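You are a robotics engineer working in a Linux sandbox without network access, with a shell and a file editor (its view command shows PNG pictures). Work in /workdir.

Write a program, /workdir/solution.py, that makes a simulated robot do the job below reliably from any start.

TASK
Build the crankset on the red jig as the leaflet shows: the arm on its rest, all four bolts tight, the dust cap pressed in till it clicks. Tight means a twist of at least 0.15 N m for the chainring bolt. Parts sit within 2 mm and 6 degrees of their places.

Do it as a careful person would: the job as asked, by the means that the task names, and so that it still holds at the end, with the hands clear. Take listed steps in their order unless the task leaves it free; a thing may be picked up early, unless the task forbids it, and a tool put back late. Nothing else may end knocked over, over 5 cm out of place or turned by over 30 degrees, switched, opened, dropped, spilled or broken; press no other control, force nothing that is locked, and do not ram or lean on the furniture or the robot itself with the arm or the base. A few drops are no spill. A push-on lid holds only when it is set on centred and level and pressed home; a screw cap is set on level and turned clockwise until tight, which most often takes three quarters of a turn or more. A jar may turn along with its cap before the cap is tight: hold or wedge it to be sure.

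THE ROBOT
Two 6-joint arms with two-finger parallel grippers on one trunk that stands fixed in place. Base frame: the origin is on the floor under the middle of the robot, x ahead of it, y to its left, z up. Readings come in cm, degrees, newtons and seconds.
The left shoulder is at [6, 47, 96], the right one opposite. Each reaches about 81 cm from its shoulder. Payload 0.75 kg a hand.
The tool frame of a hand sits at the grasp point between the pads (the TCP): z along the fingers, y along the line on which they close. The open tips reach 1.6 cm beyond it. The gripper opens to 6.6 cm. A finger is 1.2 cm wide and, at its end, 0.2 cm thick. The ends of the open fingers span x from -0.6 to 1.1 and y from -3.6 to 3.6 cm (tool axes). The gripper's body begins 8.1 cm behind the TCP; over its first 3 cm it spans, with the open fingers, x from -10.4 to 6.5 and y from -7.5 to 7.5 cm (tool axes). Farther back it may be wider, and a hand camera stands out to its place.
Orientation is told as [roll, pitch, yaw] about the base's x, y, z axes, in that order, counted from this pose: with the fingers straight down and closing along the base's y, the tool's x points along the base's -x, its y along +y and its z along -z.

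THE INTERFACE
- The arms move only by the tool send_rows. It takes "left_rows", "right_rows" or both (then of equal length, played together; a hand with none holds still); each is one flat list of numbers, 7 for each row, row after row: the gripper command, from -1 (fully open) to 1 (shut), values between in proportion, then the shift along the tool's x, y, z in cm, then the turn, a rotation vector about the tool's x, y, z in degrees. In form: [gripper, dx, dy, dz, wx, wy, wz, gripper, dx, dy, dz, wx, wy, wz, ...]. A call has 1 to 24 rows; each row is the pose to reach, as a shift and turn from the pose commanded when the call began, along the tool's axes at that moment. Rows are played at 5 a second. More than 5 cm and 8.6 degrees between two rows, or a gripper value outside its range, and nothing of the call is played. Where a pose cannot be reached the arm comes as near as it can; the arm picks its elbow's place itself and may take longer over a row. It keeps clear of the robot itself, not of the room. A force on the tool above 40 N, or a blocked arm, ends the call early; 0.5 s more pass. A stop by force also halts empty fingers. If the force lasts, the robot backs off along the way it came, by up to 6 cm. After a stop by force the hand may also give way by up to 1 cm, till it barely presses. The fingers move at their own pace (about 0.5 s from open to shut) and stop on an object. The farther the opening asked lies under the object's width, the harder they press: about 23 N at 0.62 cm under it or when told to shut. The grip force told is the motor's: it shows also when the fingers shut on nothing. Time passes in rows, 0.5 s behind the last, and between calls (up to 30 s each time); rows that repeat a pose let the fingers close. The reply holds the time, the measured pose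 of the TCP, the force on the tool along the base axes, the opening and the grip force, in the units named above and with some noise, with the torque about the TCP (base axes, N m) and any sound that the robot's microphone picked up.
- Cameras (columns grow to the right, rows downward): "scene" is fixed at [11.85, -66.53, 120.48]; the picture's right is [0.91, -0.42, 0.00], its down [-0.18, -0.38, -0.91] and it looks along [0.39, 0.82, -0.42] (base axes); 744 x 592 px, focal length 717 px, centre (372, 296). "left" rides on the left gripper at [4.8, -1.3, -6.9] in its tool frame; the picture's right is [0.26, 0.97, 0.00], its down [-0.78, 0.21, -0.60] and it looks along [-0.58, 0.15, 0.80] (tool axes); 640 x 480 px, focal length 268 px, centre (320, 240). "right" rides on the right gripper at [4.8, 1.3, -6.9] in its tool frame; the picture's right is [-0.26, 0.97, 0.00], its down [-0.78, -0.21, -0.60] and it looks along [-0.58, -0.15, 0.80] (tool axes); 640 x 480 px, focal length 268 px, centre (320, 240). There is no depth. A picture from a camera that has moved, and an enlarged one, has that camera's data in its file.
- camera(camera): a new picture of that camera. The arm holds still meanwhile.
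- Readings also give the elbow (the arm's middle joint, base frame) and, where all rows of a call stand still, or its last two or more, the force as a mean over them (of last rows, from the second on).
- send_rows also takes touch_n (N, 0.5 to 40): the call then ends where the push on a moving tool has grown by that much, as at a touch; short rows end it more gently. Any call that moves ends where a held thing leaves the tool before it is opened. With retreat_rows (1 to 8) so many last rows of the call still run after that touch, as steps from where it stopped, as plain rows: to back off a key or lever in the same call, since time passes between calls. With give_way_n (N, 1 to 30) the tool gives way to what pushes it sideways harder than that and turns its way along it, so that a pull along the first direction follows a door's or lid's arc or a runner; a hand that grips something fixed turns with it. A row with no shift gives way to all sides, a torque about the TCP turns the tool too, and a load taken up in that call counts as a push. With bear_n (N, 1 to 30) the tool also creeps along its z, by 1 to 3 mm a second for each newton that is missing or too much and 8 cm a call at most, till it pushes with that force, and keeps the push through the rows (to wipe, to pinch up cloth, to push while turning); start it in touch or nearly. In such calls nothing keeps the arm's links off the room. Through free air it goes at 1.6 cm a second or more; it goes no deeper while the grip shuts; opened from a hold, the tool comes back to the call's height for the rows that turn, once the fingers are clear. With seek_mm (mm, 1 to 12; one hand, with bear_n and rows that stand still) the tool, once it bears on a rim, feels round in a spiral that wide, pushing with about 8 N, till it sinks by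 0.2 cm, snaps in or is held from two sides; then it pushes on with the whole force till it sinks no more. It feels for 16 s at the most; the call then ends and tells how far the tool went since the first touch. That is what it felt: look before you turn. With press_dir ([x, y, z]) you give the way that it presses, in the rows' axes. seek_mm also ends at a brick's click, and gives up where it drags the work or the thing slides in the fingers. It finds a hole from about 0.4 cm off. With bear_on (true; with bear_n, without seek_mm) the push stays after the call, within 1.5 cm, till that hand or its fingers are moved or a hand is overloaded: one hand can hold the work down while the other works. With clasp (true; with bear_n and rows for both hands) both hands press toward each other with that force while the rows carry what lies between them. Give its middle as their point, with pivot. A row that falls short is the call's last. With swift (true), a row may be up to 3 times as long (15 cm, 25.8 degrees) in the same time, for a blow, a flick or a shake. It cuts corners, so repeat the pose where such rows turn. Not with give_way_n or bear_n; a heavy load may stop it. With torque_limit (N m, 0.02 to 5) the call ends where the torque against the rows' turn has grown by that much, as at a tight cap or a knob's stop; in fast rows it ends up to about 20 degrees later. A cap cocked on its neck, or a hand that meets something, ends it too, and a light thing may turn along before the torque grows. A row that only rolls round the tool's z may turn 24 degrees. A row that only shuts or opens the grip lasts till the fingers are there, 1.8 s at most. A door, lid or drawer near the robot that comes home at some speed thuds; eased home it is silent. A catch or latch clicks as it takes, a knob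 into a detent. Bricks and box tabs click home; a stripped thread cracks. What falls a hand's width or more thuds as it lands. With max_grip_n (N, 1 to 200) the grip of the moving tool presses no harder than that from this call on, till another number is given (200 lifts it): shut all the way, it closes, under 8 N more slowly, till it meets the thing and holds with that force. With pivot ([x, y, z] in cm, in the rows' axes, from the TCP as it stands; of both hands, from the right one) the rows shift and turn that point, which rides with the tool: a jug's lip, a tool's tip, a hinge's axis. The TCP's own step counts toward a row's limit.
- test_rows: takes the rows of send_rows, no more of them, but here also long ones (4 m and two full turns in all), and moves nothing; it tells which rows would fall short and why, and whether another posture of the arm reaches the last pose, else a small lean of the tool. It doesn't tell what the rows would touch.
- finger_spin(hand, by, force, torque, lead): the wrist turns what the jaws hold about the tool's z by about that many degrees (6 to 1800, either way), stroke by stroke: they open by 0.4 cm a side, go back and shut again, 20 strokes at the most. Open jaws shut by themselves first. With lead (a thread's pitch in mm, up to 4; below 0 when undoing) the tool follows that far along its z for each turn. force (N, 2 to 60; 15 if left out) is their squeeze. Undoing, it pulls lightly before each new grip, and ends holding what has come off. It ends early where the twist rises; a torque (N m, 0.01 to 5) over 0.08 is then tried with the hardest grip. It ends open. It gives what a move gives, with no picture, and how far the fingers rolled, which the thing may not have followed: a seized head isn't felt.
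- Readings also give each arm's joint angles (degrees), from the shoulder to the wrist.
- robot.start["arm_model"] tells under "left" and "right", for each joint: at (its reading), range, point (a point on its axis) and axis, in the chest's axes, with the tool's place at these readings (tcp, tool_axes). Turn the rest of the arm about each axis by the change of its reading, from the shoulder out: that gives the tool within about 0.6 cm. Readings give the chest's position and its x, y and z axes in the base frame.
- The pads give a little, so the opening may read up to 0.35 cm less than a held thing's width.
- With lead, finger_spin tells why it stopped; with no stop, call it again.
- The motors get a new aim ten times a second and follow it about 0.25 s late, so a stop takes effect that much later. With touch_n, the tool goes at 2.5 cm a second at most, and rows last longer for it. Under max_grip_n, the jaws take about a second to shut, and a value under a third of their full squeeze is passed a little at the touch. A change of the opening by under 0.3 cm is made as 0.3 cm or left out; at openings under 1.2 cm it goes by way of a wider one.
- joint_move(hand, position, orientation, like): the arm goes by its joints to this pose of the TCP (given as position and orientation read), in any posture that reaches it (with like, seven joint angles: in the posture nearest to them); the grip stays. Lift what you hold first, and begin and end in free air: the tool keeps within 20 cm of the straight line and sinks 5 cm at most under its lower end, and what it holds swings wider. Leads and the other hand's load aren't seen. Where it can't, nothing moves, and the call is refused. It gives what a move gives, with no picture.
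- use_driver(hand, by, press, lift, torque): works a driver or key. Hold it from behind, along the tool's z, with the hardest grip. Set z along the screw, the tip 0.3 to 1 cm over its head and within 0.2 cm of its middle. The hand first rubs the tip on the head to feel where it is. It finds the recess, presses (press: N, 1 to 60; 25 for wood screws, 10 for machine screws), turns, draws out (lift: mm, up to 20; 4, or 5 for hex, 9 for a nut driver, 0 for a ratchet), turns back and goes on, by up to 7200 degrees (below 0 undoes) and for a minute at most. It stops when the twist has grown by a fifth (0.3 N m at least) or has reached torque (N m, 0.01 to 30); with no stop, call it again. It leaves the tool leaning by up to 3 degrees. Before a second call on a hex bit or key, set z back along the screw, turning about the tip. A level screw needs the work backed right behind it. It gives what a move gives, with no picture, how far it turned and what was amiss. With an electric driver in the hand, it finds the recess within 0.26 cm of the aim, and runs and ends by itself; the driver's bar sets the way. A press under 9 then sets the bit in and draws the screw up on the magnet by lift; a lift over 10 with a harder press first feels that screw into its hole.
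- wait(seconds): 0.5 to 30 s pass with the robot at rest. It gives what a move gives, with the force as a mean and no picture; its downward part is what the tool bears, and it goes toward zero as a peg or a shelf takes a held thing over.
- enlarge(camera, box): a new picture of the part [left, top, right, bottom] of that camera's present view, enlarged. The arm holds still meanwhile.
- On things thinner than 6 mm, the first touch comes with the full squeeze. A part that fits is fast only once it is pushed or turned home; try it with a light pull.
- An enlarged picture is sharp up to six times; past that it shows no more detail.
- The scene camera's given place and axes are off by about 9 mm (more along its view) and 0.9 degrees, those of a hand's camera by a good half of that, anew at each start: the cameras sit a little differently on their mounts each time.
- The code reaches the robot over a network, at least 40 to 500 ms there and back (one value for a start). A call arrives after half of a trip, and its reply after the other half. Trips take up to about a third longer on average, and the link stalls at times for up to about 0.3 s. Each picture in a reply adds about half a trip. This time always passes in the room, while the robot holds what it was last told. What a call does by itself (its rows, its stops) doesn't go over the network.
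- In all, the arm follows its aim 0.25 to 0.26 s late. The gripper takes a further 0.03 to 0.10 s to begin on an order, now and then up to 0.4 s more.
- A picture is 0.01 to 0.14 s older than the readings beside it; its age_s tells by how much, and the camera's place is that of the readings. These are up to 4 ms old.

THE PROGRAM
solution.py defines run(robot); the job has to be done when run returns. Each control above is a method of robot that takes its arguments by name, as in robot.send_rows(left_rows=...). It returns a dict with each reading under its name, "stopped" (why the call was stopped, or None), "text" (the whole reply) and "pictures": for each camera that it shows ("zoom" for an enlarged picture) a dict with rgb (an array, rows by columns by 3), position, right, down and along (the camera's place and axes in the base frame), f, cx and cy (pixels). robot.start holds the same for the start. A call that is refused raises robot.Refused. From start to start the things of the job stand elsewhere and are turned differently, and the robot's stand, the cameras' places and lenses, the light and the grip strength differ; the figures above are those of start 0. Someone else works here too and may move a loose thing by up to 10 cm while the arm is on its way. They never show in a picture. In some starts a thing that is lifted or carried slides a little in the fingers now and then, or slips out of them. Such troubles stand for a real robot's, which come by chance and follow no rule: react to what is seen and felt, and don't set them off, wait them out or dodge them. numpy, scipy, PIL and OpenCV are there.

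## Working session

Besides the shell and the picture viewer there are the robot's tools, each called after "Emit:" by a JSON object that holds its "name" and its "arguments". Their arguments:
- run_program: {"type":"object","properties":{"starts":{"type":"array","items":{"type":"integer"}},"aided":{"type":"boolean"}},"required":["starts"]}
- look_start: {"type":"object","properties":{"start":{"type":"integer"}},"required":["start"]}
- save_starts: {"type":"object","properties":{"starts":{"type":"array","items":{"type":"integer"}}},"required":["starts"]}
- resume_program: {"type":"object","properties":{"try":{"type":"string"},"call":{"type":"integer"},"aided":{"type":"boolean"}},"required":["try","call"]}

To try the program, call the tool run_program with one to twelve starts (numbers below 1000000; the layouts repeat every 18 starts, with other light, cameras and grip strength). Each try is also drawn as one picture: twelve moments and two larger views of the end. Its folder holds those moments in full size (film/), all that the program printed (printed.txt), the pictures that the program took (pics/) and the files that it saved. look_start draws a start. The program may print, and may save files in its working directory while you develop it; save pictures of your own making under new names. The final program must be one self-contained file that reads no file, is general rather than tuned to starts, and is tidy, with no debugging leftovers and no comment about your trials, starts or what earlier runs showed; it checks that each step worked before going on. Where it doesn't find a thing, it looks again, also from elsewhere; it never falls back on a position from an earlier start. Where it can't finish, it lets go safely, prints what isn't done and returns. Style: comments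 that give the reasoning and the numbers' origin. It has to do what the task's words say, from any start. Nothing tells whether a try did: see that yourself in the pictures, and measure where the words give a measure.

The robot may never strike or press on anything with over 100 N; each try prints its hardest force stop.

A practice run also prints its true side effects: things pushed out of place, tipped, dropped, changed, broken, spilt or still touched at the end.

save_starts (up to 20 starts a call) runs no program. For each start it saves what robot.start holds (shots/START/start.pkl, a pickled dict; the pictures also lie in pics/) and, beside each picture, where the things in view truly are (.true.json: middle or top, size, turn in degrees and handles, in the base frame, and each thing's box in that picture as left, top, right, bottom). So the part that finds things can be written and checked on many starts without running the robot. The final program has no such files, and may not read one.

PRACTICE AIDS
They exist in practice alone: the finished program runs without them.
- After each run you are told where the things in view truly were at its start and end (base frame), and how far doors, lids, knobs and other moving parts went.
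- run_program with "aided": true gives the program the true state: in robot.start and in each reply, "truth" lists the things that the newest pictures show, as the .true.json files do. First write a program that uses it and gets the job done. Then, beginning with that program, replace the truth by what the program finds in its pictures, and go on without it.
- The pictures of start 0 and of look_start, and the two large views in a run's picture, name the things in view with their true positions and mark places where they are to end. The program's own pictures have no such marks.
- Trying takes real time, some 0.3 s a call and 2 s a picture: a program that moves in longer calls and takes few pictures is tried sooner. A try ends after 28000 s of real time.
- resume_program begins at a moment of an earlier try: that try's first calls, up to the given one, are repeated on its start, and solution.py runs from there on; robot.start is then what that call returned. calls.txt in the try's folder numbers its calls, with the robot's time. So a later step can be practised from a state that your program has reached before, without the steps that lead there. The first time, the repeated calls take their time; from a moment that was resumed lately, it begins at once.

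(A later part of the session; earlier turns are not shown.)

View /tmp/a.png

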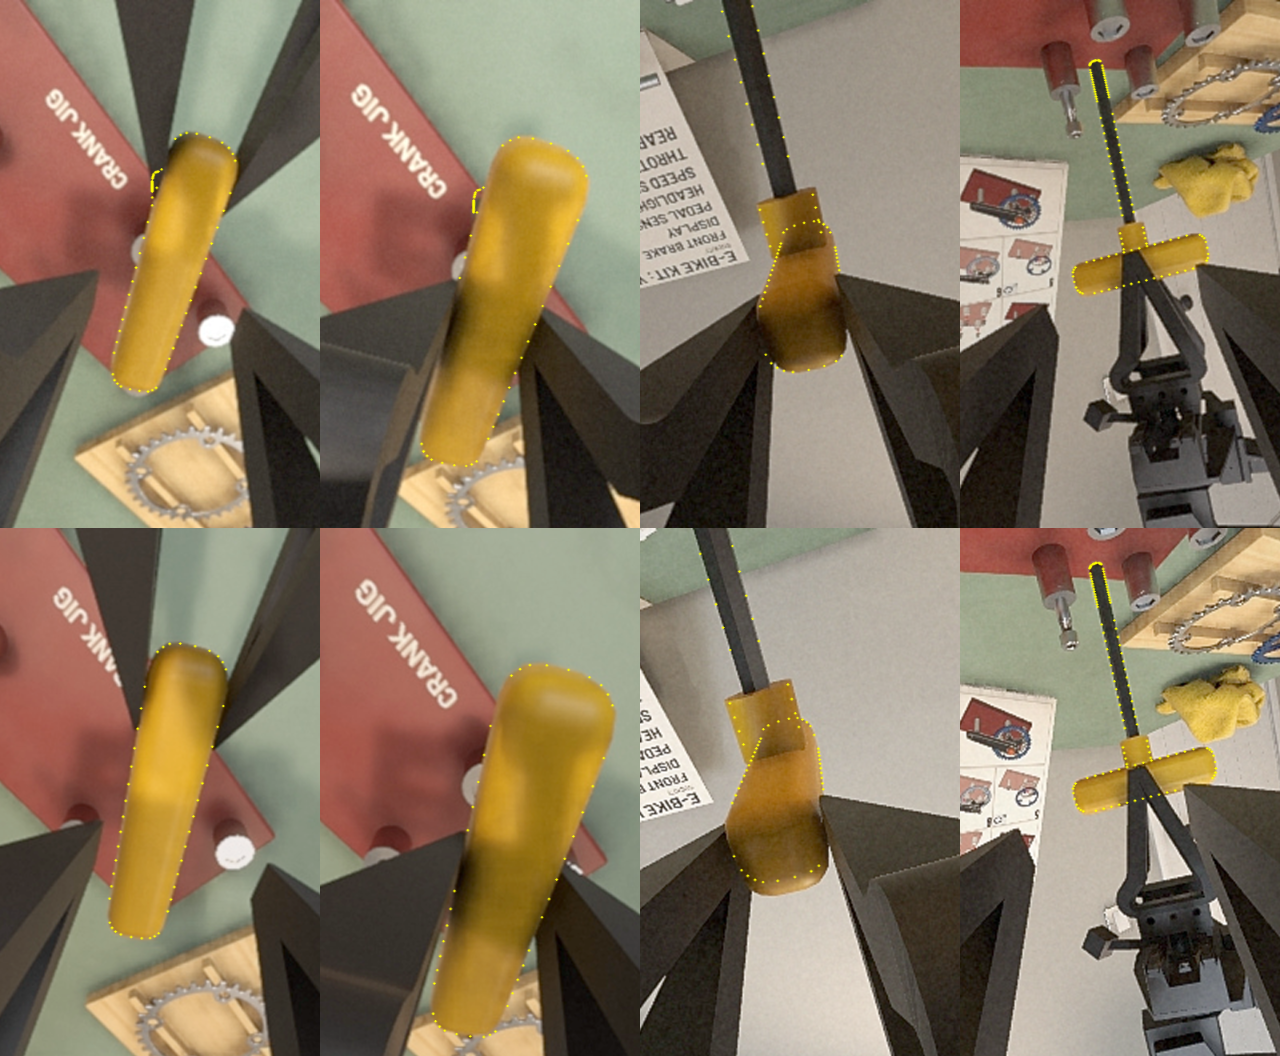

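```bash
cd /workdir; wc -l src/*.py; cat src/a_geom.py src/b_kin.py src/c_vision.py
```

```text
    92 src/a_geom.py
    87 src/b_kin.py
   289 src/c_vision.py
   295 src/d_shapes.py
   154 src/e_calib.py
    87 src/f_room.py
   311 src/g_arm.py
   198 src/h_survey.py
   225 src/i_handle.py
   107 src/j_key.py
   211 src/k_job.py
    12 src/z_run.py
  2068 total
import cv2
import numpy as np
from scipy.optimize import least_squares
from scipy.spatial.transform import Rotation

cv2.setNumThreads(1)

# ---------------------------------------------------------------------------------------------
# Geometry.  Lengths are in cm, angles in degrees, poses are 4 x 4 matrices.
# ---------------------------------------------------------------------------------------------

inv = np.linalg.inv
norm = np.linalg.norm
UP = np.array([0.0, 0.0, 1.0])
FINGERS_DOWN = np.diag([-1.0, 1.0, -1.0, 1.0])  # the tool at roll = pitch = yaw = 0


def shift(x=0.0, y=0.0, z=0.0):
    m = np.eye(4)
    m[:3, 3] = x, y, z
    return m


def turn(axis, angle):
    """Rotation about the x (0), y (1) or z (2) axis."""
    c, s = np.cos(np.radians(angle)), np.sin(np.radians(angle))
    i, j = (axis + 1) % 3, (axis + 2) % 3
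    m = np.eye(4)
    m[i, i], m[i, j], m[j, i], m[j, j] = c, -s, s, c
    return m


def flat(x, y, z, yaw=0.0):
    """Pose of a thing that lies level."""
    return shift(x, y, z) @ turn(2, yaw)


def from_steps(v):
    """Pose(s) from [shift, rotation vector]."""
    v = np.asarray(v, float)
    m = np.tile(np.eye(4), v.shape[:-1] + (1, 1))
    m[..., :3, :3] = Rotation.from_rotvec(v[..., 3:], degrees=True).as_matrix()
    m[..., :3, 3] = v[..., :3]
    return m


def to_steps(m):
    return np.r_[m[:3, 3], Rotation.from_matrix(m[:3, :3]).as_rotvec(degrees=True)]


def apply(m, points):
    return np.asarray(points, float) @ m[:3, :3].T + m[:3, 3]


def place_of(m):
    return m[:3, 3].copy()


def yaw_of(m):
    return np.degrees(np.arctan2(m[1, 0], m[0, 0]))


def tilt_of(m):
    return np.degrees(np.arccos(np.clip(m[2, 2], -1, 1)))


def wrap(angle, period=360.0):
    return (angle + period / 2) % period - period / 2


def polar(radius, angle, z=0.0):
    a = np.radians(angle)
    return np.stack(np.broadcast_arrays(radius * np.cos(a), radius * np.sin(a), z), -1)


def ball(centre, radius):
    return np.asarray(centre) + radius * np.vstack([np.eye(3), -np.eye(3)])


def frame(x_axis, y_axis, z_axis, origin):
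    """The nearest proper pose to three rounded axes."""
    u, _, v = np.linalg.svd(np.array([x_axis, y_axis, z_axis], float).T)
    m = shift(*origin)
    m[:3, :3] = u @ v
    return m


def tool_axes(heading, lean):
    """Fingers down, but leaning about their closing line so that they point toward `heading`."""
    return turn(2, heading) @ turn(1, -lean) @ FINGERS_DOWN


# ---------------------------------------------------------------------------------------------
# Kinematics.  Link lengths are those of robot.start["arm_model"].
# ---------------------------------------------------------------------------------------------

LINKS = ((2, (0, 0, 0)), (1, (6, 0, 30)), (1, (20, 0, 0)),
         (0, (10, 0, 0)), (1, (10.5, 0, 0)), (0, (9.47, 0, 0)))
UPPER_ARM, FOREARM, HAND = np.hypot(6, 30), 30.0, 19.97
KINK = np.arctan2(6, 30)
FLANGE_TO_TOOL = turn(1, 90)


def forward(shoulder, q):
    """Tool pose for waist, shoulder, elbow, forearm roll, wrist pitch and wrist roll."""
    m = shift(*shoulder)
    for (axis, link), angle in zip(LINKS, q - np.array([0, 0, 90, 0, 0, 0])):
        m = m @ turn(axis, angle) @ shift(*link)
    return m @ FLANGE_TO_TOOL


def wrist_of(tool):
    return tool[..., :3, 3] - HAND * tool[..., :3, 2]


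def backward(shoulder, tool):
    """The joint angles for a tool pose (or for each of many), elbow up."""
    x, y, z = np.moveaxis(wrist_of(tool) - shoulder, -1, 0)
    waist = np.arctan2(y, x)
    bend = np.arccos(np.clip((x * x + y * y + z * z - UPPER_ARM ** 2 - FOREARM ** 2)
                             / (2 * UPPER_ARM * FOREARM), -1, 1))
    lift = (np.arctan2(np.hypot(x, y), z)
            - np.arctan2(FOREARM * np.sin(bend), UPPER_ARM + FOREARM * np.cos(bend)))
    forearm = Rotation.from_euler("ZY", np.c_[waist.ravel(), np.ravel(lift + bend) - np.pi / 2])
    r = (forearm.inv().as_matrix().reshape(tool.shape[:-2] + (3, 3))
         @ (tool @ FLANGE_TO_TOOL.T)[..., :3, :3])
    s = np.where(r[..., 2, 0] > 0, -1, 1)  # the wrist bends down or up, as rolls the forearm less
    return np.degrees(np.stack([waist, lift - KINK, bend + KINK,
                                np.arctan2(s * r[..., 1, 0], -s * r[..., 2, 0]),
                                s * np.arccos(np.clip(r[..., 0, 0], -1, 1)),
                                np.arctan2(s * r[..., 0, 1], s * r[..., 0, 2])], -1))


class Model:
    """One arm's geometry: what its joint readings mean, and where its camera sits."""

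    def __init__(self, side):
        self.side = side
        self.shoulder = np.array([6.0, 47.0 if side == "left" else -47.0, 96.0])
        self.mount = nominal_mount(side)
        self.gains = np.ones(3, np.float32)
        self.width = 6.6
        self.set_offsets(np.zeros(6))

    def set_offsets(self, offsets):
        """The joints' zeros turn the hand by degrees, yet its tips are read right within mm."""
        q = np.array([0, 10, 80, 0, 90, 0.0])
        self.offsets = offsets
        self.base = self.shoulder + (forward(self.shoulder, q)
                                     - forward(self.shoulder, q + offsets))[:3, 3]

    def set_level(self, rise):
        """Make both arms agree on the table's height."""
        self.base = self.base + rise * UP

    def true_pose(self, q):
        return forward(self.base, q + self.offsets)

    def joints_for(self, tool):
        return backward(self.base, tool) - self.offsets


def nominal_mount(side):
    """Hand camera in the tool frame, as the pictures' data give it."""
    s = 1 if side == "right" else -1
    return frame((-0.256 * s, 0.967, 0), (-0.776, -0.205 * s, -0.597),
                 (-0.577, -0.153 * s, 0.802), (4.785, 1.265 * s, -6.93))


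def read_pose(reply, side):
    m = shift(*reply[side + "_position"])
    m[:3, :3] = Rotation.from_euler("xyz", reply[side + "_orientation"], degrees=True).as_matrix()
    return m @ FINGERS_DOWN


def camera_pose(picture):
    return frame(picture["right"], picture["down"], picture["along"], picture["position"])


# ---------------------------------------------------------------------------------------------
# Seeing.  The metal parts mirror their surroundings, so they are found by their edges: a shape
# is a list of edge points with their directions, which is matched and then fitted to a picture.
# ---------------------------------------------------------------------------------------------


def arc(centre, radius, count, start=0.0, end=360.0):
    a = start + (np.arange(count) + 0.5) * (end - start) / count
    return np.c_[np.asarray(centre) + polar(radius, a), polar(np.sign(end - start), a + 90)]


def segment(a, b, count, margin=0.1):
    a, b = np.asarray(a, float), np.asarray(b, float)
    t = np.linspace(margin, 1 - margin, count)[:, None] if count != 1 else np.array([[0.5]])
    return np.c_[a + t * (b - a), np.tile((b - a) / norm(b - a), (count, 1))]


def moved(m, edges):
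    return np.c_[apply(m, edges[:, :3]), edges[:, 3:] @ m[:3, :3].T]


def prism(corners, bottom, top, eye, count, margin=0.1):
    """Top edges of an upright prism (corners counter-clockwise), and the foot where it shows."""
    edges = []
    for a, b in zip(corners, np.roll(corners, -1, 0)):
        edges.append(segment((*a[:2], top), (*b[:2], top), count, margin))
        if (eye[0] - a[0]) * (b[1] - a[1]) - (eye[1] - a[1]) * (b[0] - a[0]) > 0:
            edges.append(segment((*a[:2], bottom), (*b[:2], bottom), count, margin))
    return np.vstack(edges)


def plate(outline, bottom, top, eye):
    """Silhouette of a flat plate (material left of its outline): the foot where a wall shows."""
    shows = ((eye - outline[:, :3]) * np.cross(outline[:, 3:], UP)).sum(1) > 0
    edges = outline.copy()
    edges[:, 2] = np.where(shows, bottom, top)
    return edges


def facing(eye, radius, z, count, half=75):
    """The arc of a circle about the z axis that lies toward `eye`."""
    toward = np.degrees(np.arctan2(eye[1], eye[0]))
    return arc((0, 0, z), radius, count, toward - half, toward + half)


def wall(eye, radius, bottom, top, sides, foot):
    """The two side lines of a cylinder about the z axis, and the near arc of its foot."""
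    far = np.hypot(eye[0], eye[1])
    if far < 1.3 * radius:
        return np.zeros((0, 6))
    toward, half = np.degrees(np.arctan2(eye[1], eye[0])), np.degrees(np.arccos(radius / far))
    return np.vstack([segment(polar(radius, a, bottom), polar(radius, a, top), sides, 0.15)
                      for a in (toward - half, toward + half)]
                     + [facing(eye, radius, bottom, foot, half)])


def unhidden(edges, eye, drums):
    """Leave out the points that lie behind upright cylinders (x, y, radius, bottom, top)."""
    p, keep = edges[:, :3], np.ones(len(edges), bool)
    d = eye - p
    a = (d[:, :2] ** 2).sum(1) + 1e-9
    dz = np.where(np.abs(d[:, 2]) < 1e-9, 1e-9, d[:, 2])
    for x, y, radius, bottom, top in drums:
        o = p[:, :2] - (x, y)
        b = (o * d[:, :2]).sum(1)
        room = b * b - a * ((o * o).sum(1) - (radius - 0.01) ** 2)
        root = np.sqrt(np.maximum(room, 0))
        t0, t1 = (bottom + 0.01 - p[:, 2]) / dz, (top - 0.01 - p[:, 2]) / dz
        enter = np.maximum.reduce([(-b - root) / a, np.minimum(t0, t1), 0 * a])
        keep &= (room <= 0) | (enter >= np.minimum((-b + root) / a, np.maximum(t0, t1)))
    return edges[keep]


def behind(points, eye, body, margin=0.0):
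    """Which points a convex body hides.  A body: outward normals, and a point on each face."""
    normals, anchors = (np.array(part, float) for part in body)
    room = (normals * anchors).sum(1) + margin - points @ normals.T
    rate = (eye - points) @ normals.T
    t = room / np.where(np.abs(rate) < 1e-9, 1e-9, rate)
    return np.where(rate < 0, t, 0).max(-1).clip(0) < np.where(rate >= 0, t, 1).min(-1)


def finger_bodies(width):
    return [([(0, 0, 1), (0, -s, -0.097), (0, s, 0.45), (1, 0, 0.215), (-1, 0, 0.352)],
             [(0, 0, 1.6), (0, s * width / 2, 1.6), (0, s * (width / 2 + 0.25), 1.6),
              (0.8, 0, 1.6), (-0.15, 0, 1.6)]) for s in (1, -1)]


def sample(image, at, border=cv2.BORDER_REPLICATE):
    at = at.astype(np.float32)
    if at.ndim == 2:
        return sample(image, at[:, None], border)[:, 0] if len(at) else image[:0, 0]
    return np.concatenate([cv2.remap(image, at[i:i + 30000, :, 0], at[i:i + 30000, :, 1],
                                     cv2.INTER_LINEAR, borderMode=border)
                           for i in range(0, len(at), 30000)])


class View:
    """A hand camera's picture, with the arm's joint angles when it was taken."""

    def __init__(self, arm, picture):
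        self.arm, self.width = arm, arm.width
        self.rgb = np.asarray(picture["rgb"])
        self.f = picture["f"]
        self.centre = np.array([picture["cx"], picture["cy"]]) - 0.5
        self.size = np.array(self.rgb.shape[1::-1])
        self.q = backward(arm.shoulder, camera_pose(picture) @ inv(nominal_mount(arm.side)))
        # The square root evens out edges in light and in shade.
        self.image = cv2.GaussianBlur(np.sqrt(self.rgb.astype(np.float32) / 255), (0, 0), 0.8)
        self.flows = {}

    @property
    def tool(self):
        return self.arm.true_pose(self.q)

    @property
    def camera(self):
        return self.tool @ self.arm.mount

    def project(self, in_camera):
        return self.centre + self.f * in_camera[..., :2] / np.maximum(in_camera[..., 2:], 0.3)

    def pixels(self, points):
        p = np.asarray(points, float)
        return self.project(apply(inv(self.camera), p.reshape(-1, 3))).reshape(p.shape[:-1] + (2,))

    def on_level(self, pixels, z):
        """Where the rays through these pixels meet the level z."""
        c, p = self.camera, (np.asarray(pixels, float) - self.centre) / self.f
        rays = np.concatenate([p, np.ones(p.shape[:-1] + (1,))], -1) @ c[:3, :3].T
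        return c[:3, 3] + rays * ((z - c[2, 3]) / np.minimum(rays[..., 2:], -1e-3))

    def shows(self, points, margin=0.04):
        """Which of these points lie in the picture and not behind a finger."""
        u = self.pixels(points)
        seen = np.all((u > 3) & (u < self.size - 4), -1)
        for body in finger_bodies(self.width):
            seen &= ~behind(apply(inv(self.tool), points), self.arm.mount[:3, 3], body, margin)
        return seen

    def trace(self, m, edges):
        """Pixels and picture normals of edge points whose frame is m in the camera's."""
        u = self.project(apply(m, edges[:, :3]))
        d = self.project(apply(m, edges[:, :3] + 0.01 * edges[:, 3:])) - u
        d /= norm(d, axis=1)[:, None] + 1e-12
        return u, np.c_[d[:, 1], -d[:, 0]]

    def edges_of(self, shape, pose):
        edges = shape(apply(inv(pose), self.camera[:3, 3]))
        return edges[self.shows(apply(pose, edges[:, :3]))]

    def scale(self, point):
        """Pixels to the cm at that point."""
        return self.f / max(apply(inv(self.camera), point)[2], 1.0)

    def flow(self, blur):
        """Edge direction at each pixel (as a doubled angle), the same for weak and strong edges."""
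        if blur not in self.flows:
            if 0 not in self.flows:
                gx, gy = (cv2.Sobel(self.image, -1, *k, scale=1 / 8) for k in ((1, 0), (0, 1)))
                xx, xy, yy = (gx * gx).sum(2), (gx * gy).sum(2), (gy * gy).sum(2)
                grain = 6 * np.median((xx + yy)[::4, ::4]) + 4e-5
                self.flows[0] = np.dstack([xx - yy, 2 * xy]) / (xx + yy + grain)[..., None]
            if blur:
                self.flows[blur] = cv2.GaussianBlur(self.flows[0], (0, 0), blur)
        return self.flows[blur]

    def nearest_edges(self, u, n, reach, image=None):
        """The strongest step within `reach` pixels along each normal; near ones count more."""
        s = np.arange(-np.ceil(reach) - 1.5, np.ceil(reach) + 1.51, 0.5)
        v = sample(self.image if image is None else image, u[:, None] + n[:, None] * s[:, None])
        g = (v[:, 4:] - v[:, :-4]) / 2
        g = norm(g, axis=2) if g.ndim == 3 else np.maximum(g, 0)
        s, rows = s[2:-2], np.arange(len(u))
        peaks = (g[:, 1:-1] >= g[:, :-2]) & (g[:, 1:-1] >= g[:, 2:])
        k = np.argmax(peaks * np.sqrt(g[:, 1:-1]) * np.exp(-0.5 * (s[1:-1] / reach) ** 2), 1) + 1
        a, b, c = g[rows, k - 1], g[rows, k], g[rows, k + 1]
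        off = s[k] + 0.5 * np.clip(0.5 * (a - c) / np.minimum(a - 2 * b + c, -1e-9), -1, 1)
        found = u + n * off[:, None]
        along = (sample(self.flow(0), found) * doubled(n)).sum(1)
        return found, peaks[rows, k - 1] & (along > 0.35)


def doubled(n):
    return np.stack([n[..., 0] ** 2 - n[..., 1] ** 2, 2 * n[..., 0] * n[..., 1]], -1)


def likeness(view, edges, poses, blur):
    """For each of many poses, how well the picture's edges run along the shape's (-1 to 1)."""
    m = (inv(view.camera) @ poses).astype(np.float32)
    e = edges.astype(np.float32)
    p = e[:, :3] @ m[:, :3, :3].transpose(0, 2, 1) + m[:, None, :3, 3]
    t = e[:, 3:] @ m[:, :3, :3].transpose(0, 2, 1)
    d = t[..., :2] * p[..., 2:] - p[..., :2] * t[..., 2:]
    d /= np.sqrt(d[..., :1] ** 2 + d[..., 1:] ** 2) + 1e-9
    seen = sample(view.flow(blur), view.project(p), cv2.BORDER_CONSTANT)
    return -(seen * doubled(d)).sum((1, 2)) / max(len(edges), 1)


def climb(score, spread, count=500, rounds=6):
    """Cross-entropy search: draw around the best guesses so far.  score(guesses, 0..1)."""
    rng, spread = np.random.default_rng(0), np.asarray(spread, float)
    guesses = rng.normal(size=(3 * count, len(spread))) * spread
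    guesses[0] = 0
    for i in range(rounds):
        best = guesses[np.argsort(-score(guesses, i / rounds))[:30]]
        scatter = 0.4 * np.cov(best.T) + np.diag(spread ** 2) * 1e-4 + 1e-12 * np.eye(len(spread))
        noise = rng.normal(size=(count, len(spread))) @ np.linalg.cholesky(scatter).T
        guesses = np.vstack([best, best[rng.integers(30, size=count)] + noise])
    return guesses[np.argmax(score(guesses, 0.999))]


class Fit:
    """A shape's pose, the share of its edge points that were found, and those points."""

    def __init__(self, pose, share, seen, sights):
        self.pose, self.share, self.seen, self.sights = pose, share, seen, sights


def fit(views, shape, pose, spread, reaches=(4, 3, 2, 2), prior=None, image=None):
    """Draw a shape onto the nearest edges.  spread: how far it may leave `prior`, in its axes."""
    prior, weight = pose if prior is None else prior, 1 / np.asarray(spread, float) ** 2
    for reach in reaches:
        sights, total = [], 0
        for view in views:
            edges = view.edges_of(shape, pose)
            total += len(edges)
            if len(edges):
                u, n = view.trace(inv(view.camera) @ pose, edges)
                found, ok = view.nearest_edges(u, n, reach, image)
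                sights.append((view, edges[ok, :3], found[ok], n[ok]))
        near = 0
        for _ in range(4):
            h, g, near = np.diag(weight), weight * to_steps(inv(prior) @ pose), 0
            for view, points, found, n in sights:
                m = inv(view.camera) @ pose
                p = apply(m, points)
                miss = ((view.project(p) - found) * n).sum(1)
                pull = (view.f / p[:, 2:]
                        * np.c_[n, -(n * p[:, :2]).sum(1) / p[:, 2]]) @ m[:3, :3]
                j = np.c_[pull, np.radians(np.cross(points, pull))]
                # Neighbouring points err alike, so all of them count as some 30 free ones.
                sigma = max(0.5, reach / 4)
                w = min(1, 30 / max(len(miss), 1)) / (sigma ** 2 + miss ** 2)
                h, g = h + j.T @ (w[:, None] * j), g + j.T @ (w * miss)
                near += (np.abs(miss) < max(0.8, 0.012 * view.scale(pose[:3, 3]))).sum()
            pose = pose @ from_steps(-np.linalg.solve(h, g))
    return Fit(pose, near / max(total, 1), total, sights)


def find(view, shape, guess, spread, prior_spread=None, count=500):
    """Search about a guess, then fit.  The shape is searched in all axes with a spread."""
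    spread = np.asarray(spread, float)
    edges = view.edges_of(shape, guess)
    if len(edges) < 8:
        return Fit(guess, 0.0, len(edges), [])
    edges = edges[::max(1, len(edges) // 110)]
    coarse = 4 if view.scale(guess[:3, 3]) * spread[:2].max() > 12 else 2

    def score(steps, stage):
        blur = (coarse, 2, 1)[int(3 * stage)]
        return (likeness(view, edges, guess @ from_steps(steps), blur)
                - 0.002 * ((steps / spread) ** 2).sum(1))

    pose = guess @ from_steps(climb(score, spread, count))
    return fit([view], shape, pose, spread if prior_spread is None else prior_spread,
               (3, 2, 2), guess)


def scan(view, shape, guess, radius, yaws=(0,), keep=3):
    """The likeliest level poses within `radius` of a guess, best first."""
    step = 2.5 / view.scale(guess[:3, 3])
    line = np.arange(-radius, radius + step, step)
    grid = np.stack(np.meshgrid(line, line), -1).reshape(-1, 2)
    moves = from_steps(np.c_[grid, np.zeros((len(grid), 4))])
    scores = []
    for yaw in yaws:
        pose = guess @ turn(2, yaw)
        edges = shape(apply(inv(pose), view.camera[:3, 3]))
        scores.append(likeness(view, edges[::max(1, len(edges) // 60)], moves @ pose, 2))
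    scores, poses = np.array(scores), []
    for _ in range(keep):
        k, i = np.unravel_index(np.argmax(scores), scores.shape)
        poses.append(moves[i] @ guess @ turn(2, yaws[k]))
        alike = np.abs(wrap(np.array(yaws) - yaws[k])) < 45
        scores[np.ix_(alike, norm(grid - grid[i], axis=1) < max(0.3, 3 * step))] = -1
    return poses
```

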